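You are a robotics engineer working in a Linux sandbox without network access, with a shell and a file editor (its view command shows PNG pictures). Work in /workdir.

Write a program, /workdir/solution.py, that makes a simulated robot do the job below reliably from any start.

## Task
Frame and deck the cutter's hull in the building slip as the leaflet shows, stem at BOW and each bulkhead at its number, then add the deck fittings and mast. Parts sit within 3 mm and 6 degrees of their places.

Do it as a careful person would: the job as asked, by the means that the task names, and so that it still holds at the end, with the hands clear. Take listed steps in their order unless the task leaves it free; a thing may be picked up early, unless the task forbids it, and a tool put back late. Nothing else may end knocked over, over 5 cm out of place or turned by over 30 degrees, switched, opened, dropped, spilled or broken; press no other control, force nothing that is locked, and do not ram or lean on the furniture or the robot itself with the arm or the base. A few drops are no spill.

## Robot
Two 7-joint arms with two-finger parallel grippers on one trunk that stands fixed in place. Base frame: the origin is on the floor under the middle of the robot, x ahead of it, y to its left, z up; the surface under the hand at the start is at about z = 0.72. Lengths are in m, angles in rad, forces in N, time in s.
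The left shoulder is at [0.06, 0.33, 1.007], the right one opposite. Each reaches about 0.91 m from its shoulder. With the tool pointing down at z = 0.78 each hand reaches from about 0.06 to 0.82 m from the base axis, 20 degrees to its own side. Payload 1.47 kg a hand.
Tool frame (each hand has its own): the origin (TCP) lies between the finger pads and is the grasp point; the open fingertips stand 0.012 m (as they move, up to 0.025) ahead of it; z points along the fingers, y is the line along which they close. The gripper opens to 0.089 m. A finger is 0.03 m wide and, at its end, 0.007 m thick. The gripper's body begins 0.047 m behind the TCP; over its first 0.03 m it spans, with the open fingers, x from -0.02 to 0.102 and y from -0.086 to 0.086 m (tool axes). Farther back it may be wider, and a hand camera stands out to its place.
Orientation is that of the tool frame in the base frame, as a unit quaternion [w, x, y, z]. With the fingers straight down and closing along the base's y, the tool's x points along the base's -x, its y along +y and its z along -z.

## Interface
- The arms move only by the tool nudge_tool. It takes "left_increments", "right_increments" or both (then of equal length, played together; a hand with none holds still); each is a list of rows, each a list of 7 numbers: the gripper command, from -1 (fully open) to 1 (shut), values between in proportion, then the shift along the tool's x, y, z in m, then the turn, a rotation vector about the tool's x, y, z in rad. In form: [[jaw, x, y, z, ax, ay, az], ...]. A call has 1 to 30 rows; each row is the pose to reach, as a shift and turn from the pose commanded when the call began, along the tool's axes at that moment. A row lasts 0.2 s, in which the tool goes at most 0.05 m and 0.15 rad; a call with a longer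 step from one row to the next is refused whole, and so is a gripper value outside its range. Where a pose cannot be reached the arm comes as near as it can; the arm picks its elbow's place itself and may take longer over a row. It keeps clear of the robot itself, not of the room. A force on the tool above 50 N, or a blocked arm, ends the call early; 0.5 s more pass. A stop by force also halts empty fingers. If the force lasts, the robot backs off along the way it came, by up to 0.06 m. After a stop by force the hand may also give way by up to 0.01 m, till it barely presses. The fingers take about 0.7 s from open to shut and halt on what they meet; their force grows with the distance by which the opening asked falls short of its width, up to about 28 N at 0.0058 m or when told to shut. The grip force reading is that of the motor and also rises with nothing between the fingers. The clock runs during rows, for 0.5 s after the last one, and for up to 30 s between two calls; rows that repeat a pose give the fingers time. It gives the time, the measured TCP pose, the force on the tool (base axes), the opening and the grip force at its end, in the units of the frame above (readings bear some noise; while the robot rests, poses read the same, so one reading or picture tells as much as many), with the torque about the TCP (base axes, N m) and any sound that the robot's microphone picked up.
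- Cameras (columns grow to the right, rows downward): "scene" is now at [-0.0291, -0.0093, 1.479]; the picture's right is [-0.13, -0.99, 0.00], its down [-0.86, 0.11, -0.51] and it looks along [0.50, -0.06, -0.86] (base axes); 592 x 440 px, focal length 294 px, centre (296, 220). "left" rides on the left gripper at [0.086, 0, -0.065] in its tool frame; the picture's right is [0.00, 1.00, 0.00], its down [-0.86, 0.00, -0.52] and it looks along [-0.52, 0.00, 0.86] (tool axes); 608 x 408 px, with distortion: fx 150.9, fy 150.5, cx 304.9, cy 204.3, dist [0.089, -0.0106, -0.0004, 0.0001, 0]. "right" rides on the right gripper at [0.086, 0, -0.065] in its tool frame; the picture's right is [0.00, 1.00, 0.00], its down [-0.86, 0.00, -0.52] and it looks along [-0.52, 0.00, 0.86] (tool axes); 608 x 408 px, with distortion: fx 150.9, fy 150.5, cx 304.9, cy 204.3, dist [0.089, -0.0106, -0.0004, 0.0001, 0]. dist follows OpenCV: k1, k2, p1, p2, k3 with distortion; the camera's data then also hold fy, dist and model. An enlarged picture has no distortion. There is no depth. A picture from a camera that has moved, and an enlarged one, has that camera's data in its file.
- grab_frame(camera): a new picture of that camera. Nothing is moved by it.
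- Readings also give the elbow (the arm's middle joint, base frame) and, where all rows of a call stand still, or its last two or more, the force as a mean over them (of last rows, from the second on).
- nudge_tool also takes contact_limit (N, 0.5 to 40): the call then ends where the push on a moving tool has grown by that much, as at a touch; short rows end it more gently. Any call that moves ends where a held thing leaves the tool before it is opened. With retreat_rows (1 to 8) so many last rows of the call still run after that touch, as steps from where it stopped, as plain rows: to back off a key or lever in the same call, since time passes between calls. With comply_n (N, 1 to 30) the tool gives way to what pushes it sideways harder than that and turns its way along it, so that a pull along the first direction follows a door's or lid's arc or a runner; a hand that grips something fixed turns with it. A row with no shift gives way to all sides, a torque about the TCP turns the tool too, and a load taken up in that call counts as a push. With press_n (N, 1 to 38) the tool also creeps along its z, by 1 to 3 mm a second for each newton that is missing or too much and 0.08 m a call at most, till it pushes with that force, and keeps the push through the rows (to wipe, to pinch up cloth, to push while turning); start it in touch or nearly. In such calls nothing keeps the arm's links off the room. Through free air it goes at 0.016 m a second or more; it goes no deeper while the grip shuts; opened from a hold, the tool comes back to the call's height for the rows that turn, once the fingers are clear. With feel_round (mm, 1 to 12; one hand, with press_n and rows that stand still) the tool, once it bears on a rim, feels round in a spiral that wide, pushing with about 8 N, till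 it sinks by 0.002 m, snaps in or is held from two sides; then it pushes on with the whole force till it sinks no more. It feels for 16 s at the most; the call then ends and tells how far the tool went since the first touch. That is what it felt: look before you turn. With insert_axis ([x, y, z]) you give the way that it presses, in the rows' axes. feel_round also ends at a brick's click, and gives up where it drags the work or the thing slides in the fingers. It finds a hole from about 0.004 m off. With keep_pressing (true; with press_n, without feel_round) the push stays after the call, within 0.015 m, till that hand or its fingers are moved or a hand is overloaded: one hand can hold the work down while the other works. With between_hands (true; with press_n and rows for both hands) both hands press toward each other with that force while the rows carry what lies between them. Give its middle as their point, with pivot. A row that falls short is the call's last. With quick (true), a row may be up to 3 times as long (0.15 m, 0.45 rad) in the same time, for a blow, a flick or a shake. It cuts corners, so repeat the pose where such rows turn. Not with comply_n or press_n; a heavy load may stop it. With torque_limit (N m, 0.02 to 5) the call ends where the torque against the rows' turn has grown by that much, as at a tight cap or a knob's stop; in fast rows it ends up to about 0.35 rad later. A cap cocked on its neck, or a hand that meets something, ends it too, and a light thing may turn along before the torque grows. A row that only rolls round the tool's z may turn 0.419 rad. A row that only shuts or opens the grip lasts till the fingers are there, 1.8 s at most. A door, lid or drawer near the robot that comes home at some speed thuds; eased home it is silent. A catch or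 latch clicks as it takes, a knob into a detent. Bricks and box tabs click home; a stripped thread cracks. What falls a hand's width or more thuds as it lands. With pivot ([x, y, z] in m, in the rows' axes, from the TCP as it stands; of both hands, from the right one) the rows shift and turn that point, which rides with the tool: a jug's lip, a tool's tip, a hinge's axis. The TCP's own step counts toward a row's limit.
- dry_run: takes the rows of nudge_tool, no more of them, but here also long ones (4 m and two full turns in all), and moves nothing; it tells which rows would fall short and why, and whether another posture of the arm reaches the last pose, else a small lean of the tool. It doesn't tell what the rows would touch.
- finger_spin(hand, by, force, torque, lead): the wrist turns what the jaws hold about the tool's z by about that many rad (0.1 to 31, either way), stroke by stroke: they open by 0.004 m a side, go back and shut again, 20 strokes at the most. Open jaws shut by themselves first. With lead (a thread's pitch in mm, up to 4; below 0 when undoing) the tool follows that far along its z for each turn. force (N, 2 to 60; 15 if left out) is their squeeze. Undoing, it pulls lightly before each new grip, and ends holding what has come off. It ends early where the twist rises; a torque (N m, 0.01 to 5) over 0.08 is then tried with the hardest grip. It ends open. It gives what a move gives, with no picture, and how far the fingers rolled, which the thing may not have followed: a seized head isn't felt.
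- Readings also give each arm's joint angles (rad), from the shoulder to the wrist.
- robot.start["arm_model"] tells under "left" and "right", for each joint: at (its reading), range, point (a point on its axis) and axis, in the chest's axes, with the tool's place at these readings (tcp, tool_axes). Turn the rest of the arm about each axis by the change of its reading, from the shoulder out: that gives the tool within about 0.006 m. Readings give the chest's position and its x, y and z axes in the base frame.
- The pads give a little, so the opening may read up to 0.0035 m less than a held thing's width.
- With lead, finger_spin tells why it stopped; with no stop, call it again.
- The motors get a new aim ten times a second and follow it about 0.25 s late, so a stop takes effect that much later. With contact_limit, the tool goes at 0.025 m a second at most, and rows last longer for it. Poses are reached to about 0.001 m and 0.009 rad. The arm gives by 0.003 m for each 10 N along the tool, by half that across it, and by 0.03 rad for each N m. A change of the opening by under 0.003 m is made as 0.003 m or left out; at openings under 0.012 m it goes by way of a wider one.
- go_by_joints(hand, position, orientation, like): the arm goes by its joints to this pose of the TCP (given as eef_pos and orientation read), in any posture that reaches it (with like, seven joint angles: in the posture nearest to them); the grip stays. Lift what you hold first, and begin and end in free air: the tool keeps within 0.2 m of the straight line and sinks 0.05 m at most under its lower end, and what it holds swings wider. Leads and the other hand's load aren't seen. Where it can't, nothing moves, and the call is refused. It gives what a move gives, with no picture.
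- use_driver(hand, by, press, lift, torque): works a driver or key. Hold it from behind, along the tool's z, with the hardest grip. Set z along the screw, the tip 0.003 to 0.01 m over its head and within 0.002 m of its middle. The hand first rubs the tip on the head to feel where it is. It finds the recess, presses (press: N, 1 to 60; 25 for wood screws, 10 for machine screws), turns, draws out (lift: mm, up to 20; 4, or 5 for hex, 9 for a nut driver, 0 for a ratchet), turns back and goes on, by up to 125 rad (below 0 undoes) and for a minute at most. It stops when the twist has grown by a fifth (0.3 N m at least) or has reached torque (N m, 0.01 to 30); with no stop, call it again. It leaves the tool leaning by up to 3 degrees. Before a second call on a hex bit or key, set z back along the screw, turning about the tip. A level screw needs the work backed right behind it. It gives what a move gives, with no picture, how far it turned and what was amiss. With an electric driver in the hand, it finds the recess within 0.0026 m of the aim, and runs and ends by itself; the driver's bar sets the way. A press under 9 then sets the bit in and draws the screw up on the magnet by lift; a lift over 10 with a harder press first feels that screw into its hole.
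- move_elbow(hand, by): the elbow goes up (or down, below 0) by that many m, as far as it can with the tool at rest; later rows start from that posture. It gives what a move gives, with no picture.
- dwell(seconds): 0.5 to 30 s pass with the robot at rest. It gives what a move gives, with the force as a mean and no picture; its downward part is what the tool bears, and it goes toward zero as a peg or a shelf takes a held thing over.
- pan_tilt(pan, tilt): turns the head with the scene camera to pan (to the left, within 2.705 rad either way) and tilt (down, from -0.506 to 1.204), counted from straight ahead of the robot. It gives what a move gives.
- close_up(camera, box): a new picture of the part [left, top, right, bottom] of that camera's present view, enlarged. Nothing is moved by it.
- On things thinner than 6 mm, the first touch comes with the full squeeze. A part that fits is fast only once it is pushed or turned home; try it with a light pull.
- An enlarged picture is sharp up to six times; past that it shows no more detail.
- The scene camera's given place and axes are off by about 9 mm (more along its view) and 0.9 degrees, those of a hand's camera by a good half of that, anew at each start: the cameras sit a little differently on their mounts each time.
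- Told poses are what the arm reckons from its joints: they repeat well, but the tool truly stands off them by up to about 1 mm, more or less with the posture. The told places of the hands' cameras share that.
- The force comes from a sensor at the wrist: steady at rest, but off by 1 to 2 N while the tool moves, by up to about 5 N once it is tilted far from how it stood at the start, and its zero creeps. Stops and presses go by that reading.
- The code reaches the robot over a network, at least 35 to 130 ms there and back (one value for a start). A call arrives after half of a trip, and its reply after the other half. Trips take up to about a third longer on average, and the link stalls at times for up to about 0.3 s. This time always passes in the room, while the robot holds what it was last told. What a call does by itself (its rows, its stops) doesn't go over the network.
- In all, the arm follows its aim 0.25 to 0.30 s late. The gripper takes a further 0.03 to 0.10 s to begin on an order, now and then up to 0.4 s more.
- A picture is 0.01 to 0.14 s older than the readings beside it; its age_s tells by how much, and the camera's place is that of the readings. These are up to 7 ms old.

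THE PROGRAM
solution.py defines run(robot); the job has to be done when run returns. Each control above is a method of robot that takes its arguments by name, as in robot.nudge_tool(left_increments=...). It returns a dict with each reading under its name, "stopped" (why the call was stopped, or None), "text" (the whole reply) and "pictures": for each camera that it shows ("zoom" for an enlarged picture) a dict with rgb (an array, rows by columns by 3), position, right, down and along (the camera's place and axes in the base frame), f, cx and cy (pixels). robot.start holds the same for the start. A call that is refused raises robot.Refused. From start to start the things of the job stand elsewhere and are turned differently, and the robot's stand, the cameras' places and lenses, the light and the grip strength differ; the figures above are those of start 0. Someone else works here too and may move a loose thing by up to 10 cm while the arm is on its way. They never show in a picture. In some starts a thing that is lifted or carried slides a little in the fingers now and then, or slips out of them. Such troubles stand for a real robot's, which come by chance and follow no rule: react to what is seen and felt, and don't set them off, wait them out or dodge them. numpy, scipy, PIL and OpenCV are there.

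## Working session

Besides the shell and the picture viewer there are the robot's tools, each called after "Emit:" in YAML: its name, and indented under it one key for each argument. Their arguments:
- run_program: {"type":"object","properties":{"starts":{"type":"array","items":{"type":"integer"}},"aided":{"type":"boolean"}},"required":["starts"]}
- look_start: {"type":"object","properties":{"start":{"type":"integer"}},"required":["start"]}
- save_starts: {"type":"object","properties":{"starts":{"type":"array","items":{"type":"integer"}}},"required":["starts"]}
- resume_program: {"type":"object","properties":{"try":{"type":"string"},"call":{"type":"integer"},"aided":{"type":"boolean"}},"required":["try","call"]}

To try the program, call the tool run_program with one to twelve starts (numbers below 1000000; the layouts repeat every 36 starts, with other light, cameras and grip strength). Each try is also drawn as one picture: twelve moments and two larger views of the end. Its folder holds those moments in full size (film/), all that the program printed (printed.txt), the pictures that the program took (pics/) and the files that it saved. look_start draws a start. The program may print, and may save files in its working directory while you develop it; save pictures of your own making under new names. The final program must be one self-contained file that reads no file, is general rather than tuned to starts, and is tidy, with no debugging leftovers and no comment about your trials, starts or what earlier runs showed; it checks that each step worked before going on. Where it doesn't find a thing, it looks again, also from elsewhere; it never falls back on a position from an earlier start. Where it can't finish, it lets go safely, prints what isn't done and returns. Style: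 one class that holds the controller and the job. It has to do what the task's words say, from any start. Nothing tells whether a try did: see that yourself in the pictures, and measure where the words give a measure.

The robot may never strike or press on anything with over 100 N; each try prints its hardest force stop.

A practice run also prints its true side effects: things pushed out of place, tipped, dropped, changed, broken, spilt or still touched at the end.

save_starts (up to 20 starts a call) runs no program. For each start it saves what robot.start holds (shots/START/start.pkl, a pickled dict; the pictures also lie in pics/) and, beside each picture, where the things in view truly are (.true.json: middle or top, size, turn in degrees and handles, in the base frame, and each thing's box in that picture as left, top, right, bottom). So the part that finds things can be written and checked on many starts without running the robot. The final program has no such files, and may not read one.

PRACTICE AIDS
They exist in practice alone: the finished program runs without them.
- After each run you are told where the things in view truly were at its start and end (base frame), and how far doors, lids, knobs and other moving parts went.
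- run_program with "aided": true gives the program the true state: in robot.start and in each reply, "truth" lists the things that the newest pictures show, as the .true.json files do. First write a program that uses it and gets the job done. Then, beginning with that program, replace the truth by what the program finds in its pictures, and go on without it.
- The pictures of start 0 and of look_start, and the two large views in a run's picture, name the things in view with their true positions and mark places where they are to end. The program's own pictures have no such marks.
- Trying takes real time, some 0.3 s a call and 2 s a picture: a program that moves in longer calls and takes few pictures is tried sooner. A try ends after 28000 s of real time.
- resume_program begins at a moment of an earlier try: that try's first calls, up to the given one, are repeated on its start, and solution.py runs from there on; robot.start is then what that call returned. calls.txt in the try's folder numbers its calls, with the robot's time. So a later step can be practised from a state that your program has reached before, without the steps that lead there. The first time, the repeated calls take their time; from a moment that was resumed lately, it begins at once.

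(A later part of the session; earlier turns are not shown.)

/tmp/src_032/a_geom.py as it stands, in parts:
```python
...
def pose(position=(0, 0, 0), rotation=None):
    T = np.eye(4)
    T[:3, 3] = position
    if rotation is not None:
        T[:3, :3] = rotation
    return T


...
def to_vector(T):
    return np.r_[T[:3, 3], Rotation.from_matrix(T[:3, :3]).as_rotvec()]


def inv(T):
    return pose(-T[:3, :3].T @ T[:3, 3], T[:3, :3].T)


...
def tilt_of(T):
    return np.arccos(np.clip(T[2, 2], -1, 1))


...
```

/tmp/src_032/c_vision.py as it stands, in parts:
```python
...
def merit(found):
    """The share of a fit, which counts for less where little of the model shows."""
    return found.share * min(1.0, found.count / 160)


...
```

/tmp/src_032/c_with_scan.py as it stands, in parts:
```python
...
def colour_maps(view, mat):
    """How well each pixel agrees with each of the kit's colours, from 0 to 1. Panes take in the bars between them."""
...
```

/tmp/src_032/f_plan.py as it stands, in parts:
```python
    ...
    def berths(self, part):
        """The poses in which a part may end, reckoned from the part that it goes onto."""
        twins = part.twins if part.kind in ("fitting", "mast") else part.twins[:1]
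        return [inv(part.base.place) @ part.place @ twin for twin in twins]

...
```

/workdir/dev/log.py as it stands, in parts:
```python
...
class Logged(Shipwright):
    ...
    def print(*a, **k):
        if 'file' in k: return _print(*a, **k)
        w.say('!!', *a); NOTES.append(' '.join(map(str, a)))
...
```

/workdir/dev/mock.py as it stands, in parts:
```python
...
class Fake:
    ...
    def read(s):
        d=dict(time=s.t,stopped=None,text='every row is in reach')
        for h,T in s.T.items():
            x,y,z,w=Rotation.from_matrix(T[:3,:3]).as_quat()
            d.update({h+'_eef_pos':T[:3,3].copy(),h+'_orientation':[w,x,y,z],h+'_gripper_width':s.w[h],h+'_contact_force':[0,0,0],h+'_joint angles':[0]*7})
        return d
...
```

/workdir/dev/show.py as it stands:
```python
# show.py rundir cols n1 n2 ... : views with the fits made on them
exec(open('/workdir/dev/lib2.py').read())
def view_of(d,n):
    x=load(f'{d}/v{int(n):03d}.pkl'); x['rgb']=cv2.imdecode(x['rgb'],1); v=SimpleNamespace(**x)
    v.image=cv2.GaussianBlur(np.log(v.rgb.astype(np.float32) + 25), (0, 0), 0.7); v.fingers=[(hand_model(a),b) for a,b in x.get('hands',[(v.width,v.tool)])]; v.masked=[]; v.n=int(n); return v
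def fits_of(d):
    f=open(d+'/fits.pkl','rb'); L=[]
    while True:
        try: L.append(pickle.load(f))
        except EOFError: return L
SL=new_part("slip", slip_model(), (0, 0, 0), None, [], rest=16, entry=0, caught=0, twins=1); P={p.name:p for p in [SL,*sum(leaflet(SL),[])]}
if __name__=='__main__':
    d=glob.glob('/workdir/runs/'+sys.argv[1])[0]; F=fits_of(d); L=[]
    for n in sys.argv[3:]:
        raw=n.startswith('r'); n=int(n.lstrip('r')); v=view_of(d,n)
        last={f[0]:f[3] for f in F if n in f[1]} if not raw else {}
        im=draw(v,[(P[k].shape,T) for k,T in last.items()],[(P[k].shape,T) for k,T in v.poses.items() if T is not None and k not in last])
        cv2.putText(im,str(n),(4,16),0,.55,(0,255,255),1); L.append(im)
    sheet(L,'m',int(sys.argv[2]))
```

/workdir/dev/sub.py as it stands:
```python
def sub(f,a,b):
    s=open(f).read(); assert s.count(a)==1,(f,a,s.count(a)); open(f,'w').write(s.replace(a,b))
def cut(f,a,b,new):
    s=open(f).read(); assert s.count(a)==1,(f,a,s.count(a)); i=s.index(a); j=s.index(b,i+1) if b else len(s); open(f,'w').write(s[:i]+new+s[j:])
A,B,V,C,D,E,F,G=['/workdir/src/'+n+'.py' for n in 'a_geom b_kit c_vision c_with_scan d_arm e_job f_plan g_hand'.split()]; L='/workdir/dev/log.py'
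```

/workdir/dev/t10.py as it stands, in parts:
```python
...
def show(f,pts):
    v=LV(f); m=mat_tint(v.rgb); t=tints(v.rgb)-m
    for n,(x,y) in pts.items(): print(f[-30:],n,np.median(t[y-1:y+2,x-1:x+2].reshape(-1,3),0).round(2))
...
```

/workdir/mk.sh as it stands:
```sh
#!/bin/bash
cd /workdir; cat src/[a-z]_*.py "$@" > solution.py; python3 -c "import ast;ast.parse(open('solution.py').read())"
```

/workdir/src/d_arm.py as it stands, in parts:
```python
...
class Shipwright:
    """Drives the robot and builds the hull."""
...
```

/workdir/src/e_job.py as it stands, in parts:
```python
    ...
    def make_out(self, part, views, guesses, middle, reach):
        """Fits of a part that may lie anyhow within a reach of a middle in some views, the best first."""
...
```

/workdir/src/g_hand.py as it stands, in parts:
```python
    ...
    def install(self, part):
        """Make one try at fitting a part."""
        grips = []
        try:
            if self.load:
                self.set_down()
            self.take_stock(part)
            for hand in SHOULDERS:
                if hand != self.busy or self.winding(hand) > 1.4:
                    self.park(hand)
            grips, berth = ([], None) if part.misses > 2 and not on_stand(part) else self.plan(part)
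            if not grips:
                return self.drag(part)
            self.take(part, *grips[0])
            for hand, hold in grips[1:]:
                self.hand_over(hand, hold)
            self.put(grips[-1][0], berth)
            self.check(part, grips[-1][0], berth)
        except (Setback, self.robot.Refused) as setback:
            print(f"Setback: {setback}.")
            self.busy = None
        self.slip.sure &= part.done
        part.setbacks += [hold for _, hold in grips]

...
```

```bash
cd /workdir && python3 - <<'E'
exec(open('dev/sub.py').read())
sub(G,"""        except (Setback, self.robot.Refused) as setback:
            print(f"Stopped: {setback}. Not""","""        except Exception as trouble:
            print(f"Stopped: {trouble}. Not""")
E
cat > dev/t61.py <<'E'
exec(open('/workdir/dev/show.py').read().split("if __name__")[0])
d='/workdir/runs/032_start5'
L=open(d+'/log.txt').read().split('\n')
for l in L[570:581]: print(l[:170])
for ns in ([295,296,297],[298,299,300],[301,302,303]):
    V=[view_of(d,n) for n in ns]
    for v in V: v.maps=colour_maps(v,v.mat)
    w=Shipwright.__new__(Shipwright); w.slip=SL; w.parts=[p for p in P.values() if p is not SL]
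    for k,p in P.items(): p.pose=V[0].poses[k]
    m=P['mast']; m.pose=None
    b=m.base.pose@w.berths(m)[0]
    for g in ([],[b]):
        F=w.make_out(m,V,g,b[:3,3],0.1)
        print(ns,len(g),[('%.2f %.2f'%(merit(f),f.colouring),np.round(to_vector(inv(b)@f.pose)[:3]*1000,1).tolist(),round(np.degrees(tilt_of(f.pose)))) for f in F[:2]])
E
./mk.sh; OMP_NUM_THREADS=1 python3 dev/t61.py; python3 dev/lint.py
```

```text
1492 2888.9 DROP mast 10/11 [63.82 -0.14 96.27 | 0.17 0.19 90.04]
1493 2890.1 !! Setback: the mast slipped from the fingers.
1493 2890.1 ===== mast [-0.6 -0.5  0.1  2.3  0.1  1.3 -0.5] [-0.1 -0.3  0.2  2.2  0.1  1.2  0. ]
1503 2904.7 BOARD [0.00 0.00 0.00 | 0.00 0.00 0.00]  v294 cpu 4
1513 2926.1 make_out mast v[295, 296, 297] [449.17 -305.44 953.73 | -75.32 163.25 -1.00] tilt 179 sh 0.74/0.69 n 195 col 0.92 cpu 9
1524 2952.2 make_out mast v[298, 299, 300] [451.59 -307.19 947.32 | 90.22 -155.17 -1.91] tilt 179 sh 0.66/0.54 n 202 col 0.76 cpu 7
1524 2952.2    fit mast v[298, 299, 300] d [0.08 -0.12 0.09 | 0.00 0.06 4.24] sh 0.63/0.56 n 191 sd 0.06 0.06 0.72 0.05 0.05 2.61
1524 2952.2 found mast [451.66 -307.31 947.23 | -171.14 54.44 1.96]
1524 2952.2 REVIEW unsure []
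1524 2952.2 NOPLAN mast [65.88 1.33 202.57 | 159.39 82.32 -1.82]
1529 2976.1    STOP right stopped in row 22 (right hand): the force on the tool changed by as much as F [0.1 0.  0.4] w 0.0
unused globals []
unused methods []
unknown self attrs []
long lines []Traceback (most recent call last):
  File "/workdir/dev/t61.py", line 8, in <module>
    w=Shipwright.__new__(Shipwright); w.slip=SL; w.parts=[p for p in P.values() if p is not SL]
      ^^^^^^^^^^
NameError: name 'Shipwright' is not defined
```

```bash
cd /workdir && cat dev/lib2.py | head -12; sed -i "1a exec(''.join(open('/workdir/src/'+n+'.py').read() for n in 'd_arm e_job f_plan g_hand'.split()))" dev/t61.py; OMP_NUM_THREADS=1 python3 dev/t61.py | tail -6
```

```text
exec(open('/workdir/dev/lib.py').read()); exec(open('/workdir/src/b_kit.py').read())
def vs(T):
    v = to_vector(T); return '[%.2f %.2f %.2f | %.2f %.2f %.2f]' % (*(v[:3] * 1000), *np.degrees(v[3:]))
def LV(f,X=None):
    d=load(f); v=SimpleNamespace(**d); v.image=cv2.GaussianBlur(np.log(v.rgb.astype(np.float32) + 25), (0, 0), 0.7)
    v.fingers=[(hand_model(d.get('width',OPEN)),v.tool)] if 'tool' in d else []
    if X is not None: v.camera=v.told@X
    return v
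[295, 296, 297] 0 [('0.71 0.91', [-0.9, -0.9, 167.1], 179), ('0.59 0.84', [-0.1, -0.2, 39.0], 0)]
[295, 296, 297] 1 [('0.83 0.90', [0.0, -0.5, -1.8], 0), ('0.71 0.93', [-1.3, -0.5, 167.0], 179)]
[298, 299, 300] 0 [('0.50 0.86', [-0.3, -0.2, 96.9], 180), ('0.14 0.51', [-8.3, 7.3, 95.8], 171)]
[298, 299, 300] 1 [('0.88 0.92', [-0.6, -0.2, 1.0], 0), ('0.55 0.87', [-0.3, -0.2, 106.5], 180)]
[301, 302, 303] 0 [('0.37 0.76', [16.9, -15.7, -38.9], 12), ('0.33 0.74', [0.4, -9.5, 107.8], 176)]
[301, 302, 303] 1 [('0.91 0.88', [0.2, -2.0, 1.7], 5), ('0.42 0.14', [18.8, -21.6, -50.7], 18)]
```

```bash
cd /workdir && ./mk.sh && python3 dev/lint.py && rm -rf /tmp/src_033 && cp -r src /tmp/src_033 && grep -nE "open\(|pickle|truth|aided|TODO|debug" solution.py; wc -l solution.py
```

```text
unused globals []
unused methods []
unknown self attrs []
long lines []
2092 solution.py
```

Emit:
run_program:
  starts: [84,85,86,87,88,95,98,101,104,105,106,107]
  aided: false

```text
start 84: the program ran to its end; ended at 1778 s after 1047 calls; force stops 0; side effects: none; picture: runs/033_start84/film.png
truly, at the start (base frame, m): false keel middle [0.598, -0.105, 0.77], turned -90.0 degrees; bulkhead middle [0.438, 0.245, 0.756], turned 0.0 degrees; bulkhead middle [0.574, 0.245, 0.756], turned 0.0 degrees; bulkhead middle [0.336, 0.245, 0.756], turned 0.0 degrees; bulkhead middle [0.506, 0.245, 0.756], turned 0.0 degrees; bulkhead middle [0.608, 0.245, 0.756], turned 0.0 degrees; bulkhead middle [0.404, 0.245, 0.756], turned 0.0 degrees; bulkhead middle [0.54, 0.245, 0.756], turned 0.0 degrees; bulkhead middle [0.37, 0.245, 0.756], turned 0.0 degrees; bulkhead middle [0.472, 0.245, 0.756], turned 0.0 degrees; transom middle [0.565, 0.143, 0.756], turned -90.0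 degrees; deck stringer middle [0.408, -0.032, 0.742], turned -90.0 degrees; deck stringer middle [0.37, -0.032, 0.742], turned -90.0 degrees; aft deck middle [0.357, -0.303, 0.743], turned -90.0 degrees; fore deck middle [0.512, -0.462, 0.743], turned 0.0 degrees; skylight middle [0.293, -0.059, 0.74], turned 105.0 degrees
truly, at the end (base frame, m): false keel middle [0.5, -0.105, 0.786], turned -90.0 degrees; bulkhead middle [0.5, -0.252, 0.788], turned -90.0 degrees; bulkhead middle [0.5, -0.214, 0.788], turned -90.0 degrees; bulkhead middle [0.5, -0.176, 0.788], turned -90.0 degrees; bulkhead middle [0.5, -0.138, 0.788], turned -89.0 degrees; bulkhead middle [0.5, -0.1, 0.788], turned -90.0 degrees; bulkhead middle [0.5, -0.062, 0.788], turned -90.0 degrees; bulkhead middle [0.5, -0.024, 0.788], turned -90.0 degrees; bulkhead middle [0.5, 0.013, 0.788], turned -90.0 degrees; bulkhead middle [0.5, 0.052, 0.788], turned -91.0 degrees; transom middle [0.5, 0.078, 0.788], turned -91.0 degrees; deck stringer middle [0.48, -0.099, 0.81], turned -90.0 degrees; deck stringer middle [0.519, -0.1, 0.81], turned -90.0 degrees; aft deck middle [0.5, 0.009, 0.817], turned -90.0 degrees; fore deck middle [0.5, -0.174, 0.817], turned -90.0 degrees; skylight middle [0.5, 0.027, 0.826], turned 91.0 degrees
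The hull is framed, decked and fitted out.

start 85: the program ran to its end; ended at 1932 s after 1118 calls; force stops 0; side effects: none; picture: runs/033_start85/film.png
truly, at the start (base frame, m): false keel middle [0.548, -0.105, 0.77], turned -90.0 degrees; bulkhead middle [0.388, 0.245, 0.756], turned 0.0 degrees; bulkhead middle [0.524, 0.245, 0.756], turned 0.0 degrees; bulkhead middle [0.286, 0.245, 0.756], turned 0.0 degrees; bulkhead middle [0.456, 0.245, 0.756], turned 0.0 degrees; bulkhead middle [0.558, 0.245, 0.756], turned 0.0 degrees; bulkhead middle [0.354, 0.245, 0.756], turned 0.0 degrees; bulkhead middle [0.49, 0.245, 0.756], turned 0.0 degrees; bulkhead middle [0.32, 0.245, 0.756], turned 0.0 degrees; bulkhead middle [0.422, 0.245, 0.756], turned 0.0 degrees; transom middle [0.515, 0.143, 0.756], turned -90.0 degrees; deck stringer middle [0.358, -0.032, 0.742], turned -90.0 degrees; deck stringer middle [0.32, -0.032, 0.742], turned -90.0 degrees; aft deck middle [0.307, -0.303, 0.743], turned -90.0 degrees; fore deck middle [0.462, -0.462, 0.743], turned 0.0 degrees; skylight middle [0.231, -0.097, 0.736], turned -3.0 degrees
truly, at the end (base frame, m): false keel middle [0.45, -0.105, 0.786], turned -90.0 degrees; bulkhead middle [0.45, -0.252, 0.788], turned -90.0 degrees; bulkhead middle [0.45, -0.214, 0.788], turned -90.0 degrees; bulkhead middle [0.45, -0.176, 0.788], turned -90.0 degrees; bulkhead middle [0.45, -0.138, 0.788], turned -90.0 degrees; bulkhead middle [0.45, -0.1, 0.788], turned -90.0 degrees; bulkhead middle [0.45, -0.062, 0.788], turned -90.0 degrees; bulkhead middle [0.45, -0.024, 0.788], turned -90.0 degrees; bulkhead middle [0.45, 0.014, 0.788], turned -90.0 degrees; bulkhead middle [0.45, 0.052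, 0.788], turned -90.0 degrees; transom middle [0.45, 0.078, 0.788], turned -90.0 degrees; deck stringer middle [0.43, -0.099, 0.81], turned -90.0 degrees; deck stringer middle [0.47, -0.1, 0.81], turned -90.0 degrees; aft deck middle [0.45, 0.01, 0.817], turned -90.0 degrees; fore deck middle [0.45, -0.174, 0.817], turned -90.0 degrees; skylight middle [0.45, 0.028, 0.826], turned -90.0 degrees
Setback: the grating slipped from the fingers.
The hull is framed, decked and fitted out.

start 86: the program ran to its end; ended at 1879 s after 1063 calls; force stops 0; side effects: none; picture: runs/033_start86/film.png
truly, at the start (base frame, m): false keel middle [0.548, -0.055, 0.77], turned -90.0 degrees; bulkhead middle [0.388, 0.295, 0.756], turned 0.0 degrees; bulkhead middle [0.524, 0.295, 0.756], turned 0.0 degrees; bulkhead middle [0.286, 0.295, 0.756], turned 0.0 degrees; bulkhead middle [0.456, 0.295, 0.756], turned 0.0 degrees; bulkhead middle [0.558, 0.295, 0.756], turned 0.0 degrees; bulkhead middle [0.354, 0.295, 0.756], turned 0.0 degrees; bulkhead middle [0.49, 0.295, 0.756], turned 0.0 degrees; bulkhead middle [0.32, 0.295, 0.756], turned 0.0 degrees; bulkhead middle [0.422, 0.295, 0.756], turned 0.0 degrees; transom middle [0.515, 0.193, 0.756], turned -90.0 degrees; deck stringer middle [0.358, 0.018, 0.742], turned -90.0 degrees; deck stringer middle [0.32, 0.018, 0.742], turned -90.0 degrees; aft deck middle [0.307, -0.253, 0.743], turned -90.0 degrees; fore deck middle [0.462, -0.412, 0.743], turned 0.0 degrees; skylight middle [0.241, 0.037, 0.74], turned 95.0 degrees
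truly, at the end (base frame, m): false keel middle [0.45, -0.055, 0.786], turned -90.0 degrees; bulkhead middle [0.45, -0.202, 0.788], turned -90.0 degrees; bulkhead middle [0.45, -0.164, 0.788], turned -90.0 degrees; bulkhead middle [0.45, -0.088, 0.788], turned -90.0 degrees; bulkhead middle [0.45, -0.05, 0.788], turned -90.0 degrees; bulkhead middle [0.45, 0.026, 0.788], turned -90.0 degrees; bulkhead middle [0.45, 0.102, 0.788], turned -90.0 degrees; transom middle [0.45, 0.128, 0.788], turned -91.0 degrees; aft deck middle [0.45, 0.059, 0.817], turned -90.0 degrees; fore deck middle [0.45, -0.124, 0.817], turned -90.0 degrees; skylight middle [0.45, 0.078, 0.826], turned 90.0 degrees; companion hatch middle [0.45, 0.03, 0.828], turned 89.0 degrees; hatch grating middle [0.45, -0.056, 0.823], turned -90.0 degrees; windlass middle [0.45, -0.174, 0.829], turned 90.0 degrees; lower mast middle [0.45, -0.107, 0.865], turned -61.0 degrees
The hull is framed, decked and fitted out.

start 87: the program ran to its end; ended at 2093 s after 1218 calls; force stops 0; side effects: none; picture: runs/033_start87/film.png
truly, at the start (base frame, m): false keel middle [0.748, -0.155, 0.77], turned -90.0 degrees; bulkhead middle [0.588, 0.195, 0.756], turned 0.0 degrees; bulkhead middle [0.724, 0.195, 0.756], turned 0.0 degrees; bulkhead middle [0.486, 0.195, 0.756], turned 0.0 degrees; bulkhead middle [0.656, 0.195, 0.756], turned 0.0 degrees; bulkhead middle [0.758, 0.195, 0.756], turned 0.0 degrees; bulkhead middle [0.554, 0.195, 0.756], turned 0.0 degrees; bulkhead middle [0.69, 0.195, 0.756], turned 0.0 degrees; bulkhead middle [0.52, 0.195, 0.756], turned 0.0 degrees; bulkhead middle [0.622, 0.195, 0.756], turned 0.0 degrees; transom middle [0.715, 0.093, 0.756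], turned -90.0 degrees; deck stringer middle [0.558, -0.082, 0.742], turned -90.0 degrees; deck stringer middle [0.52, -0.082, 0.742], turned -90.0 degrees; aft deck middle [0.507, -0.353, 0.743], turned -90.0 degrees; fore deck middle [0.662, -0.512, 0.743], turned 0.0 degrees; skylight middle [0.467, 0.091, 0.74], turned -105.0 degrees
truly, at the end (base frame, m): false keel middle [0.65, -0.155, 0.786], turned -90.0 degrees; bulkhead middle [0.65, -0.302, 0.788], turned -90.0 degrees; bulkhead middle [0.65, -0.264, 0.788], turned -90.0 degrees; bulkhead middle [0.65, -0.226, 0.788], turned -90.0 degrees; bulkhead middle [0.65, -0.188, 0.788], turned -90.0 degrees; bulkhead middle [0.65, -0.15, 0.788], turned -90.0 degrees; bulkhead middle [0.65, -0.112, 0.788], turned -90.0 degrees; bulkhead middle [0.65, -0.074, 0.788], turned -90.0 degrees; bulkhead middle [0.65, -0.036, 0.788], turned -90.0 degrees; bulkhead middle [0.65, 0.002, 0.788], turned -90.0 degrees; transom middle [0.65, 0.028, 0.788], turned -90.0 degrees; deck stringer middle [0.67, -0.15, 0.81], turned -90.0 degrees; deck stringer middle [0.63, -0.15, 0.81], turned -90.0 degrees; aft deck middle [0.65, -0.041, 0.817], turned -90.0 degrees; fore deck middle [0.65, -0.225, 0.817], turned -90.0 degrees; skylight middle [0.65, -0.023, 0.826], turned -90.0 degrees
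Setback: the grating turned in the fingers.
Setback: the grating slipped from the fingers.
The hull is framed, decked and fitted out.

start 88: the program ran to its end; ended at 1862 s after 1061 calls; force stops 0; side effects: none; picture: runs/033_start88/film.png
truly, at the start (base frame, m): false keel middle [0.648, -0.155, 0.77], turned -90.0 degrees; bulkhead middle [0.488, 0.195, 0.756], turned 0.0 degrees; bulkhead middle [0.624, 0.195, 0.756], turned 0.0 degrees; bulkhead middle [0.386, 0.195, 0.756], turned 0.0 degrees; bulkhead middle [0.556, 0.195, 0.756], turned 0.0 degrees; bulkhead middle [0.658, 0.195, 0.756], turned 0.0 degrees; bulkhead middle [0.454, 0.195, 0.756], turned 0.0 degrees; bulkhead middle [0.59, 0.195, 0.756], turned 0.0 degrees; bulkhead middle [0.42, 0.195, 0.756], turned 0.0 degrees; bulkhead middle [0.522, 0.195, 0.756], turned 0.0 degrees; transom middle [0.615, 0.093, 0.756], turned -90.0 degrees; deck stringer middle [0.458, -0.082, 0.742], turned -90.0 degrees; deck stringer middle [0.42, -0.082, 0.742], turned -90.0 degrees; aft deck middle [0.407, -0.353, 0.743], turned -90.0 degrees; fore deck middle [0.562, -0.512, 0.743], turned 0.0 degrees; skylight middle [0.33, -0.018, 0.737], turned -34.0 degrees
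truly, at the end (base frame, m): false keel middle [0.55, -0.155, 0.786], turned -90.0 degrees; bulkhead middle [0.55, -0.301, 0.788], turned -90.0 degrees; bulkhead middle [0.55, -0.264, 0.788], turned -90.0 degrees; bulkhead middle [0.55, -0.226, 0.788], turned -90.0 degrees; bulkhead middle [0.55, -0.188, 0.788], turned -90.0 degrees; bulkhead middle [0.55, -0.15, 0.788], turned -90.0 degrees; bulkhead middle [0.55, -0.112, 0.788], turned -90.0 degrees; bulkhead middle [0.55, -0.074, 0.788], turned -90.0 degrees; bulkhead middle [0.55, -0.036, 0.788], turned -90.0 degrees; bulkhead middle [0.55, 0.002, 0.788], turned -90.0 degrees; transom middle [0.55, 0.028, 0.788], turned -91.0 degrees; deck stringer middle [0.53, -0.149, 0.81], turned -90.0 degrees; deck stringer middle [0.57, -0.149, 0.81], turned -90.0 degrees; aft deck middle [0.55, -0.04, 0.817], turned -90.0 degrees; fore deck middle [0.55, -0.224, 0.817], turned -90.0 degrees; skylight middle [0.55, -0.022, 0.826], turned 90.0 degrees
The hull is framed, decked and fitted out.

start 95: the program ran to its end; ended at 1743 s after 1040 calls; force stops 0; side effects: none; picture: runs/033_start95/film.png
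truly, at the start (base frame, m): false keel middle [0.698, -0.105, 0.77], turned -90.0 degrees; bulkhead middle [0.538, 0.245, 0.756], turned 0.0 degrees; bulkhead middle [0.674, 0.245, 0.756], turned 0.0 degrees; bulkhead middle [0.436, 0.245, 0.756], turned 0.0 degrees; bulkhead middle [0.606, 0.245, 0.756], turned 0.0 degrees; bulkhead middle [0.708, 0.245, 0.756], turned 0.0 degrees; bulkhead middle [0.504, 0.245, 0.756], turned 0.0 degrees; bulkhead middle [0.64, 0.245, 0.756], turned 0.0 degrees; bulkhead middle [0.47, 0.245, 0.756], turned 0.0 degrees; bulkhead middle [0.572, 0.245, 0.756], turned 0.0 degrees; transom middle [0.665, 0.143, 0.756], turned -90.0 degrees; deck stringer middle [0.508, -0.032, 0.742], turned -90.0 degrees; deck stringer middle [0.47, -0.032, 0.742], turned -90.0 degrees; aft deck middle [0.457, -0.303, 0.743], turned -90.0 degrees; fore deck middle [0.612, -0.462, 0.743], turned 0.0 degrees; skylight middle [0.415, -0.089, 0.74], turned -70.0 degrees
truly, at the end (base frame, m): false keel middle [0.6, -0.105, 0.786], turned -90.0 degrees; bulkhead middle [0.6, -0.252, 0.788], turned -90.0 degrees; bulkhead middle [0.6, -0.214, 0.788], turned -90.0 degrees; bulkhead middle [0.6, -0.176, 0.788], turned -90.0 degrees; bulkhead middle [0.6, -0.138, 0.788], turned -90.0 degrees; bulkhead middle [0.6, -0.1, 0.788], turned -90.0 degrees; bulkhead middle [0.6, -0.062, 0.788], turned -90.0 degrees; bulkhead middle [0.6, -0.024, 0.788], turned -90.0 degrees; bulkhead middle [0.6, 0.014, 0.788], turned -90.0 degrees; bulkhead middle [0.6, 0.052, 0.788], turned -90.0 degrees; transom middle [0.6, 0.078, 0.788], turned -91.0 degrees; deck stringer middle [0.58, -0.1, 0.81], turned -90.0 degrees; deck stringer middle [0.62, -0.099, 0.81],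 turned -90.0 degrees; aft deck middle [0.6, 0.01, 0.817], turned -90.0 degrees; fore deck middle [0.6, -0.174, 0.817], turned -90.0 degrees; skylight middle [0.6, 0.028, 0.826], turned -90.0 degrees
The hull is framed, decked and fitted out.

start 98: the program ran to its end; ended at 2007 s after 1113 calls; force stops 0; side effects: none; picture: runs/033_start98/film.png
truly, at the start (base frame, m): false keel middle [0.598, -0.105, 0.77], turned -90.0 degrees; bulkhead middle [0.438, 0.245, 0.756], turned 0.0 degrees; bulkhead middle [0.574, 0.245, 0.756], turned 0.0 degrees; bulkhead middle [0.336, 0.245, 0.756], turned 0.0 degrees; bulkhead middle [0.506, 0.245, 0.756], turned 0.0 degrees; bulkhead middle [0.608, 0.245, 0.756], turned 0.0 degrees; bulkhead middle [0.404, 0.245, 0.756], turned 0.0 degrees; bulkhead middle [0.54, 0.245, 0.756], turned 0.0 degrees; bulkhead middle [0.37, 0.245, 0.756], turned 0.0 degrees; bulkhead middle [0.472, 0.245, 0.756], turned 0.0 degrees; transom middle [0.565, 0.143, 0.756], turned -90.0 degrees; deck stringer middle [0.408, -0.032, 0.742], turned -90.0 degrees; deck stringer middle [0.37, -0.032, 0.742], turned -90.0 degrees; aft deck middle [0.357, -0.303, 0.743], turned -90.0 degrees; fore deck middle [0.512, -0.462, 0.743], turned 0.0 degrees; skylight middle [0.307, 0.074, 0.74], turned 83.0 degrees
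truly, at the end (base frame, m): false keel middle [0.5, -0.105, 0.786], turned -90.0 degrees; bulkhead middle [0.5, -0.252, 0.788], turned -90.0 degrees; bulkhead middle [0.5, -0.214, 0.788], turned -90.0 degrees; bulkhead middle [0.5, -0.176, 0.788], turned -90.0 degrees; bulkhead middle [0.5, -0.138, 0.788], turned -90.0 degrees; bulkhead middle [0.5, -0.1, 0.788], turned -90.0 degrees; bulkhead middle [0.5, -0.062, 0.788], turned -90.0 degrees; bulkhead middle [0.5, -0.024, 0.788], turned -90.0 degrees; bulkhead middle [0.5, 0.014, 0.788], turned -90.0 degrees; bulkhead middle [0.5, 0.052, 0.788], turned -90.0 degrees; transom middle [0.5, 0.078, 0.788], turned -91.0 degrees; deck stringer middle [0.48, -0.1, 0.81], turned -90.0 degrees; deck stringer middle [0.52, -0.1, 0.81], turned -90.0 degrees; aft deck middle [0.501, 0.01, 0.817], turned -90.0 degrees; fore deck middle [0.5, -0.174, 0.817], turned -90.0 degrees; skylight middle [0.5, 0.028, 0.826], turned 90.0 degrees
Setback: the port stringer slipped from the fingers.
Setback: the skylight is not where it was.
The hull is framed, decked and fitted out.

start 101: the program ran to its end; ended at 1920 s after 1110 calls; force stops 0; side effects: none; picture: runs/033_start101/film.png
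truly, at the start (base frame, m): false keel middle [0.598, -0.255, 0.77], turned -90.0 degrees; bulkhead middle [0.438, 0.095, 0.756], turned 0.0 degrees; bulkhead middle [0.574, 0.095, 0.756], turned 0.0 degrees; bulkhead middle [0.336, 0.095, 0.756], turned 0.0 degrees; bulkhead middle [0.506, 0.095, 0.756], turned 0.0 degrees; bulkhead middle [0.608, 0.095, 0.756], turned 0.0 degrees; bulkhead middle [0.404, 0.095, 0.756], turned 0.0 degrees; bulkhead middle [0.54, 0.095, 0.756], turned 0.0 degrees; bulkhead middle [0.37, 0.095, 0.756], turned 0.0 degrees; bulkhead middle [0.472, 0.095, 0.756], turned 0.0 degrees; transom middle [0.565, -0.007, 0.756], turned -90.0 degrees; deck stringer middle [0.408, -0.182, 0.742], turned -90.0 degrees; deck stringer middle [0.37, -0.182, 0.742], turned -90.0 degrees; aft deck middle [0.357, -0.453, 0.743], turned -90.0 degrees; fore deck middle [0.512, -0.612, 0.743], turned 0.0 degrees; skylight middle [0.333, -0.066, 0.74], turned 21.0 degrees
truly, at the end (base frame, m): false keel middle [0.5, -0.254, 0.786], turned -90.0 degrees; bulkhead middle [0.5, -0.401, 0.788], turned -90.0 degrees; bulkhead middle [0.5, -0.364, 0.788], turned -90.0 degrees; bulkhead middle [0.5, -0.326, 0.788], turned -90.0 degrees; bulkhead middle [0.5, -0.288, 0.788], turned -87.0 degrees; bulkhead middle [0.5, -0.25, 0.788], turned -90.0 degrees; bulkhead middle [0.5, -0.212, 0.788], turned -90.0 degrees; bulkhead middle [0.5, -0.174, 0.788], turned -90.0 degrees; bulkhead middle [0.5, -0.136, 0.788], turned -90.0 degrees; bulkhead middle [0.5, -0.098, 0.788], turned -90.0 degrees; transom middle [0.5, -0.072, 0.788], turned -90.0 degrees; deck stringer middle [0.52, -0.25, 0.81], turned -90.0 degrees; deck stringer middle [0.48, -0.25, 0.81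], turned -90.0 degrees; aft deck middle [0.5, -0.139, 0.817], turned -90.0 degrees; fore deck middle [0.5, -0.324, 0.817], turned -90.0 degrees; skylight middle [0.5, -0.121, 0.826], turned 91.0 degrees
The hull is framed, decked and fitted out.

start 104: the program ran to its end; ended at 2388 s after 1312 calls; force stops 0; side effects: none; picture: runs/033_start104/film.png
truly, at the start (base frame, m): false keel middle [0.598, -0.105, 0.77], turned -90.0 degrees; bulkhead middle [0.438, 0.245, 0.756], turned 0.0 degrees; bulkhead middle [0.574, 0.245, 0.756], turned 0.0 degrees; bulkhead middle [0.336, 0.245, 0.756], turned 0.0 degrees; bulkhead middle [0.506, 0.245, 0.756], turned 0.0 degrees; bulkhead middle [0.608, 0.245, 0.756], turned 0.0 degrees; bulkhead middle [0.404, 0.245, 0.756], turned 0.0 degrees; bulkhead middle [0.54, 0.245, 0.756], turned 0.0 degrees; bulkhead middle [0.37, 0.245, 0.756], turned 0.0 degrees; bulkhead middle [0.472, 0.245, 0.756], turned 0.0 degrees; transom middle [0.565, 0.143, 0.756], turned -90.0 degrees; deck stringer middle [0.408, -0.032, 0.742], turned -90.0 degrees; deck stringer middle [0.37, -0.032, 0.742], turned -90.0 degrees; aft deck middle [0.357, -0.303, 0.743], turned -90.0 degrees; fore deck middle [0.512, -0.462, 0.743], turned 0.0 degrees; skylight middle [0.298, 0.0, 0.74], turned -23.0 degrees
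truly, at the end (base frame, m): false keel middle [0.5, -0.105, 0.786], turned -90.0 degrees; bulkhead middle [0.5, -0.252, 0.788], turned -90.0 degrees; bulkhead middle [0.5, -0.214, 0.788], turned -90.0 degrees; bulkhead middle [0.5, -0.176, 0.788], turned -90.0 degrees; bulkhead middle [0.5, -0.138, 0.788], turned -90.0 degrees; bulkhead middle [0.5, -0.1, 0.788], turned -90.0 degrees; bulkhead middle [0.5, -0.062, 0.788], turned -90.0 degrees; bulkhead middle [0.5, -0.024, 0.788], turned -90.0 degrees; bulkhead middle [0.5, 0.014, 0.788], turned -90.0 degrees; bulkhead middle [0.5, 0.052, 0.788], turned -90.0 degrees; transom middle [0.5, 0.078, 0.788], turned -90.0 degrees; deck stringer middle [0.52, -0.1, 0.81], turned -90.0 degrees; deck stringer middle [0.48, -0.099, 0.81], turned -90.0 degrees; aft deck middle [0.5, 0.009, 0.817], turned -90.0 degrees; fore deck middle [0.5, -0.174, 0.817], turned -90.0 degrees; skylight middle [0.5, 0.027, 0.826], turned 90.0 degrees
Setback: the port stringer slipped from the fingers.
Setback: the starboard stringer slipped from the fingers.
The hull is framed, decked and fitted out.

start 105: the program ran to its end; ended at 1980 s after 1124 calls; force stops 1, the hardest at 66 N; side effects: none; picture: runs/033_start105/film.png
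truly, at the start (base frame, m): false keel middle [0.548, -0.155, 0.77], turned -90.0 degrees; bulkhead middle [0.388, 0.195, 0.756], turned 0.0 degrees; bulkhead middle [0.524, 0.195, 0.756], turned 0.0 degrees; bulkhead middle [0.286, 0.195, 0.756], turned 0.0 degrees; bulkhead middle [0.456, 0.195, 0.756], turned 0.0 degrees; bulkhead middle [0.558, 0.195, 0.756], turned 0.0 degrees; bulkhead middle [0.354, 0.195, 0.756], turned 0.0 degrees; bulkhead middle [0.49, 0.195, 0.756], turned 0.0 degrees; bulkhead middle [0.32, 0.195, 0.756], turned 0.0 degrees; bulkhead middle [0.422, 0.195, 0.756], turned 0.0 degrees; transom middle [0.515, 0.093, 0.756], turned -90.0 degrees; deck stringer middle [0.358, -0.082, 0.742], turned -90.0 degrees; deck stringer middle [0.32, -0.082, 0.742], turned -90.0 degrees; aft deck middle [0.307, -0.353, 0.743], turned -90.0 degrees; fore deck middle [0.462, -0.512, 0.743], turned 0.0 degrees; skylight middle [0.255, -0.128, 0.74], turned 44.0 degrees
truly, at the end (base frame, m): false keel middle [0.45, -0.155, 0.786], turned -90.0 degrees; bulkhead middle [0.45, -0.302, 0.788], turned -90.0 degrees; bulkhead middle [0.45, -0.264, 0.788], turned -90.0 degrees; bulkhead middle [0.45, -0.226, 0.788], turned -90.0 degrees; bulkhead middle [0.45, -0.188, 0.788], turned -90.0 degrees; bulkhead middle [0.45, -0.15, 0.788], turned -90.0 degrees; bulkhead middle [0.45, -0.113, 0.788], turned -90.0 degrees; bulkhead middle [0.45, -0.074, 0.788], turned -90.0 degrees; bulkhead middle [0.45, -0.036, 0.788], turned -90.0 degrees; bulkhead middle [0.45, 0.002, 0.788], turned -90.0 degrees; transom middle [0.45, 0.028, 0.788], turned -90.0 degrees; deck stringer middle [0.43, -0.15, 0.81], turned -90.0 degrees; deck stringer middle [0.47, -0.15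, 0.81], turned -90.0 degrees; aft deck middle [0.45, -0.041, 0.817], turned -90.0 degrees; fore deck middle [0.45, -0.225, 0.817], turned -90.0 degrees; skylight middle [0.45, -0.023, 0.826], turned 90.0 degrees
The hull is framed, decked and fitted out.

start 106: the program ran to its end; ended at 1875 s after 1089 calls; force stops 0; side effects: none; picture: runs/033_start106/film.png
truly, at the start (base frame, m): false keel middle [0.648, -0.105, 0.77], turned -90.0 degrees; bulkhead middle [0.488, 0.245, 0.756], turned 0.0 degrees; bulkhead middle [0.624, 0.245, 0.756], turned 0.0 degrees; bulkhead middle [0.386, 0.245, 0.756], turned 0.0 degrees; bulkhead middle [0.556, 0.245, 0.756], turned 0.0 degrees; bulkhead middle [0.658, 0.245, 0.756], turned 0.0 degrees; bulkhead middle [0.454, 0.245, 0.756], turned 0.0 degrees; bulkhead middle [0.59, 0.245, 0.756], turned 0.0 degrees; bulkhead middle [0.42, 0.245, 0.756], turned 0.0 degrees; bulkhead middle [0.522, 0.245, 0.756], turned 0.0 degrees; transom middle [0.615, 0.143, 0.756], turned -90.0 degrees; deck stringer middle [0.458, -0.032, 0.742], turned -90.0 degrees; deck stringer middle [0.42, -0.032, 0.742], turned -90.0 degrees; aft deck middle [0.407, -0.303, 0.743], turned -90.0 degrees; fore deck middle [0.562, -0.462, 0.743], turned 0.0 degrees; skylight middle [0.348, 0.099, 0.74], turned -108.0 degrees
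truly, at the end (base frame, m): false keel middle [0.55, -0.105, 0.786], turned -90.0 degrees; bulkhead middle [0.55, -0.252, 0.788], turned -90.0 degrees; bulkhead middle [0.55, -0.214, 0.788], turned -90.0 degrees; bulkhead middle [0.55, -0.176, 0.788], turned -90.0 degrees; bulkhead middle [0.55, -0.138, 0.788], turned -90.0 degrees; bulkhead middle [0.55, -0.1, 0.788], turned -90.0 degrees; bulkhead middle [0.55, -0.062, 0.788], turned -90.0 degrees; bulkhead middle [0.55, -0.024, 0.788], turned -90.0 degrees; bulkhead middle [0.55, 0.014, 0.788], turned -90.0 degrees; bulkhead middle [0.55, 0.052, 0.788], turned -90.0 degrees; transom middle [0.55, 0.078, 0.788], turned -91.0 degrees; deck stringer middle [0.53, -0.1, 0.81], turned -90.0 degrees; deck stringer middle [0.57, -0.099, 0.81], turned -90.0 degrees; aft deck middle [0.55, 0.01, 0.817], turned -89.0 degrees; fore deck middle [0.55, -0.175, 0.817], turned -90.0 degrees; skylight middle [0.55, 0.028, 0.826], turned -90.0 degrees
Setback: the fingers did not close on the windlass.
The hull is framed, decked and fitted out.

start 107: the program ran to its end; ended at 1824 s after 1039 calls; force stops 0; side effects: none; picture: runs/033_start107/film.png
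truly, at the start (base frame, m): false keel middle [0.548, -0.055, 0.77], turned -90.0 degrees; bulkhead middle [0.388, 0.295, 0.756], turned 0.0 degrees; bulkhead middle [0.524, 0.295, 0.756], turned 0.0 degrees; bulkhead middle [0.286, 0.295, 0.756], turned 0.0 degrees; bulkhead middle [0.456, 0.295, 0.756], turned 0.0 degrees; bulkhead middle [0.558, 0.295, 0.756], turned 0.0 degrees; bulkhead middle [0.354, 0.295, 0.756], turned 0.0 degrees; bulkhead middle [0.49, 0.295, 0.756], turned 0.0 degrees; bulkhead middle [0.32, 0.295, 0.756], turned 0.0 degrees; bulkhead middle [0.422, 0.295, 0.756], turned 0.0 degrees; transom middle [0.515, 0.193, 0.756], turned -90.0 degrees; deck stringer middle [0.358, 0.018, 0.742], turned -90.0 degrees; deck stringer middle [0.32, 0.018, 0.742], turned -90.0 degrees; aft deck middle [0.307, -0.253, 0.743], turned -90.0 degrees; fore deck middle [0.462, -0.412, 0.743], turned 0.0 degrees; skylight middle [0.229, 0.148, 0.735], turned -91.0 degrees
truly, at the end (base frame, m): false keel middle [0.45, -0.055, 0.786], turned -90.0 degrees; bulkhead middle [0.45, -0.202, 0.788], turned -90.0 degrees; bulkhead middle [0.45, -0.164, 0.788], turned -90.0 degrees; bulkhead middle [0.45, -0.126, 0.788], turned -90.0 degrees; bulkhead middle [0.45, -0.089, 0.788], turned -90.0 degrees; bulkhead middle [0.45, -0.051, 0.788], turned -90.0 degrees; bulkhead middle [0.45, -0.012, 0.788], turned -90.0 degrees; bulkhead middle [0.45, 0.025, 0.788], turned -90.0 degrees; bulkhead middle [0.45, 0.063, 0.788], turned -90.0 degrees; bulkhead middle [0.45, 0.101, 0.788], turned -90.0 degrees; transom middle [0.45, 0.128, 0.788], turned -90.0 degrees; deck stringer middle [0.43, -0.049, 0.81], turned -90.0 degrees; deck stringer middle [0.47, -0.05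, 0.81], turned -90.0 degrees; aft deck middle [0.45, 0.06, 0.817], turned -90.0 degrees; fore deck middle [0.45, -0.125, 0.817], turned -90.0 degrees; skylight middle [0.45, 0.078, 0.826], turned -90.0 degrees
The hull is framed, decked and fitted out.
```

```bash
cd /workdir; cat dev/t55.py; python3 dev/t55.py 033; ls runs/033_start105 runs/033_start105/film | head -40; ls runs/033_start105/pics | wc -l; head -5 runs/033_start105/calls.txt; grep -niE "stop|force" runs/033_start105/calls.txt | grep -v "changed by" | head -20
```

```text
# t55.py RUN : last scene picture of each start, cropped to the hull
import sys,glob,cv2,numpy as np,re
T=[]
for d in sorted(glob.glob('/workdir/runs/%s_start*'%sys.argv[1]),key=lambda s:int(s.split('start')[1])):
    im=cv2.imread(sorted(glob.glob(d+'/film/*.png'))[-1]); h,w=im.shape[:2]
    c=cv2.resize(im[int(.2*h):int(.68*h),int(.2*w):int(.85*w)],(500,275),interpolation=cv2.INTER_CUBIC); cv2.putText(c,d.split('start')[1],(5,20),0,.7,(0,255,255),2); T.append(c)
T+=[0*T[0]]*(-len(T)%3)
cv2.imwrite('/workdir/pics/m.png',np.vstack([np.hstack(T[i:i+3]) for i in range(0,len(T),3)]))
runs/033_start105:
calls.txt
film
film.png
pics
printed.txt
solution.py

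runs/033_start105/film:
00_0s.png
01_37s.png
02_94s.png
03_139s.png
04_307s.png
05_458s.png
06_711s.png
07_977s.png
08_1205s.png
09_1410s.png
10_1741s.png
11_1980s.png
432
1 0.1 s grab_frame
2 0.1 s grab_frame
3 7.0 s nudge_tool
4 10.3 s go_by_joints
5 11.3 s nudge_tool
```

View /workdir/pics/m.png

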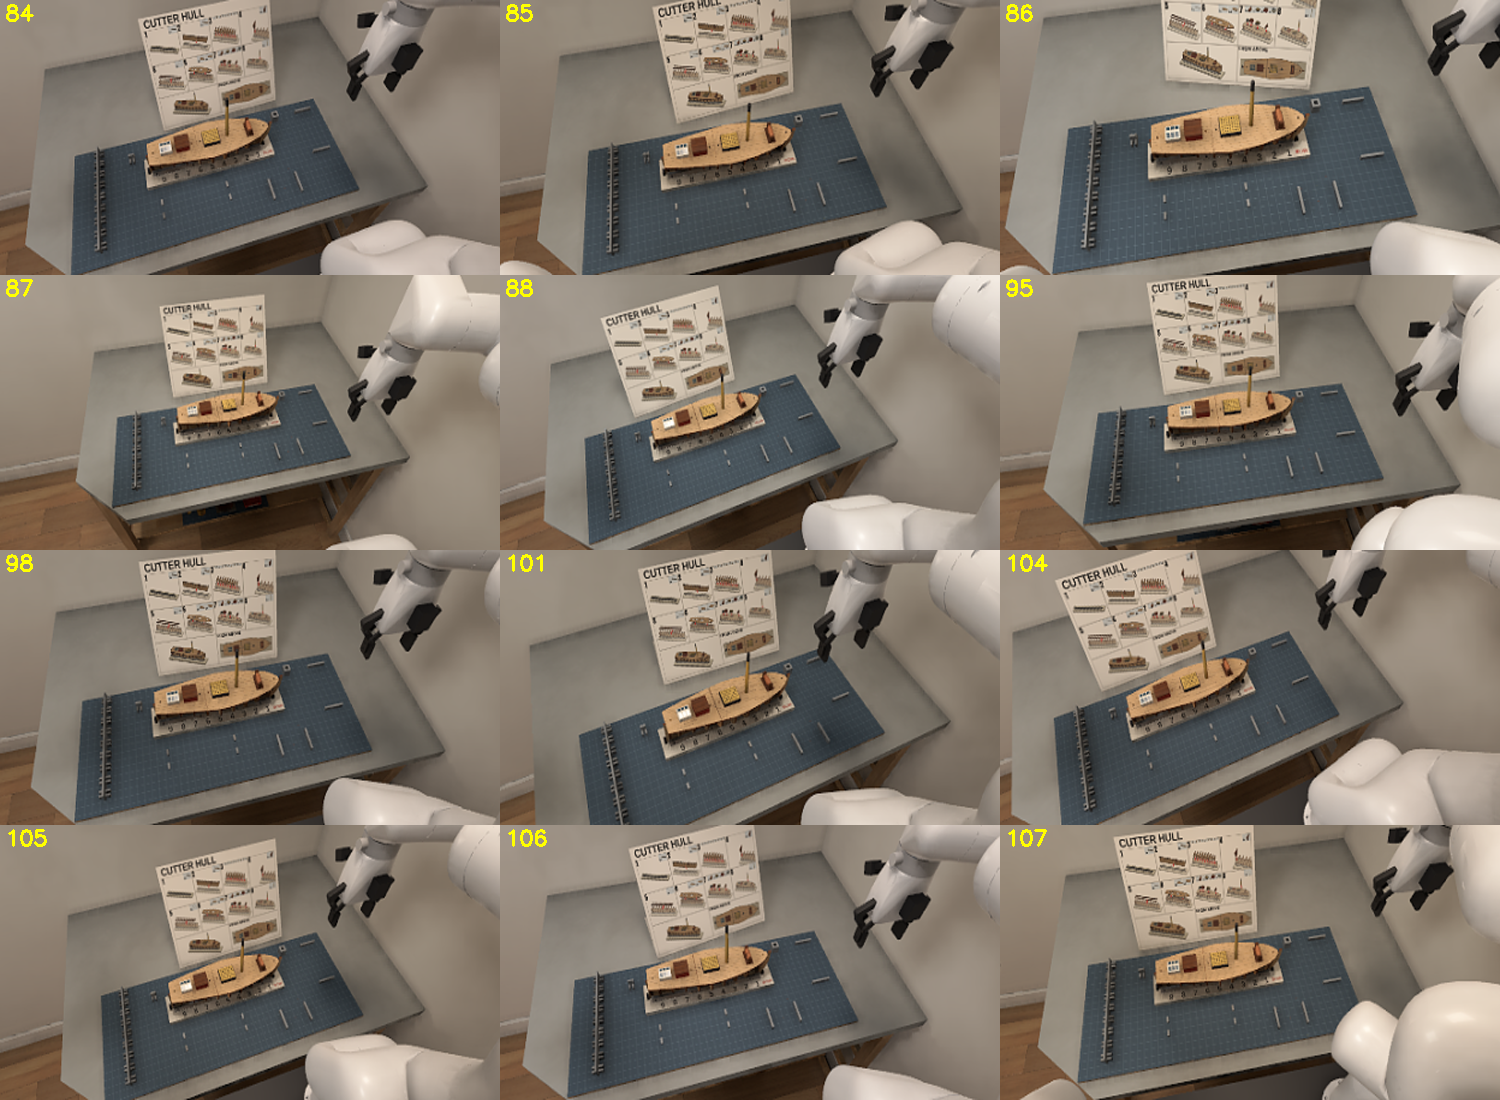

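```bash
cd /workdir && cp solution.py /tmp/solution_033.py && cat runs/033_start105/printed.txt; for s in 105 85; do echo start $s; grep -n "go_by_joints" runs/033_start$s/calls.txt | tr '\n' ';'; echo; done; awk '{print $4,$5,$6,$7}' runs/033_start105/calls.txt | sort | uniq -c; ls runs/033_start105/pics | head -6; cat runs/033_start105/pics/$(ls runs/033_start105/pics | grep json | sed -n 5p)
```

```text
The hull is framed, decked and fitted out.
start 105
4:4 10.3 s go_by_joints;6:6 14.7 s go_by_joints;81:81 128.0 s go_by_joints;248:248 511.4 s go_by_joints;345:345 667.0 s go_by_joints;577:577 1033.7 s go_by_joints;746:746 1320.6 s go_by_joints;
start 85
4:4 9.9 s go_by_joints;6:6 14.1 s go_by_joints;83:83 130.0 s go_by_joints;191:191 394.2 s go_by_joints;472:472 844.0 s go_by_joints;
    211 close_up   
     77 dry_run   
      7 go_by_joints   
      2 grab_frame   
    827 nudge_tool   
000_left.json
000_left.png
000_right.json
000_right.png
000_scene.json
000_scene.png
{"position": [0.4595, -0.2716, 1.0539], "right": [-0.004, 1.0, 0.0016], "down": [0.8564, 0.0027, 0.5163], "along": [0.5163, 0.0034, -0.8564], "f": 150.9, "cx": 304.9, "cy": 204.3, "fy": 150.5, "dist": [0.089, -0.0106, -0.0004, 0.0001, 0], "model": "radial", "age_s": 0.036}
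```

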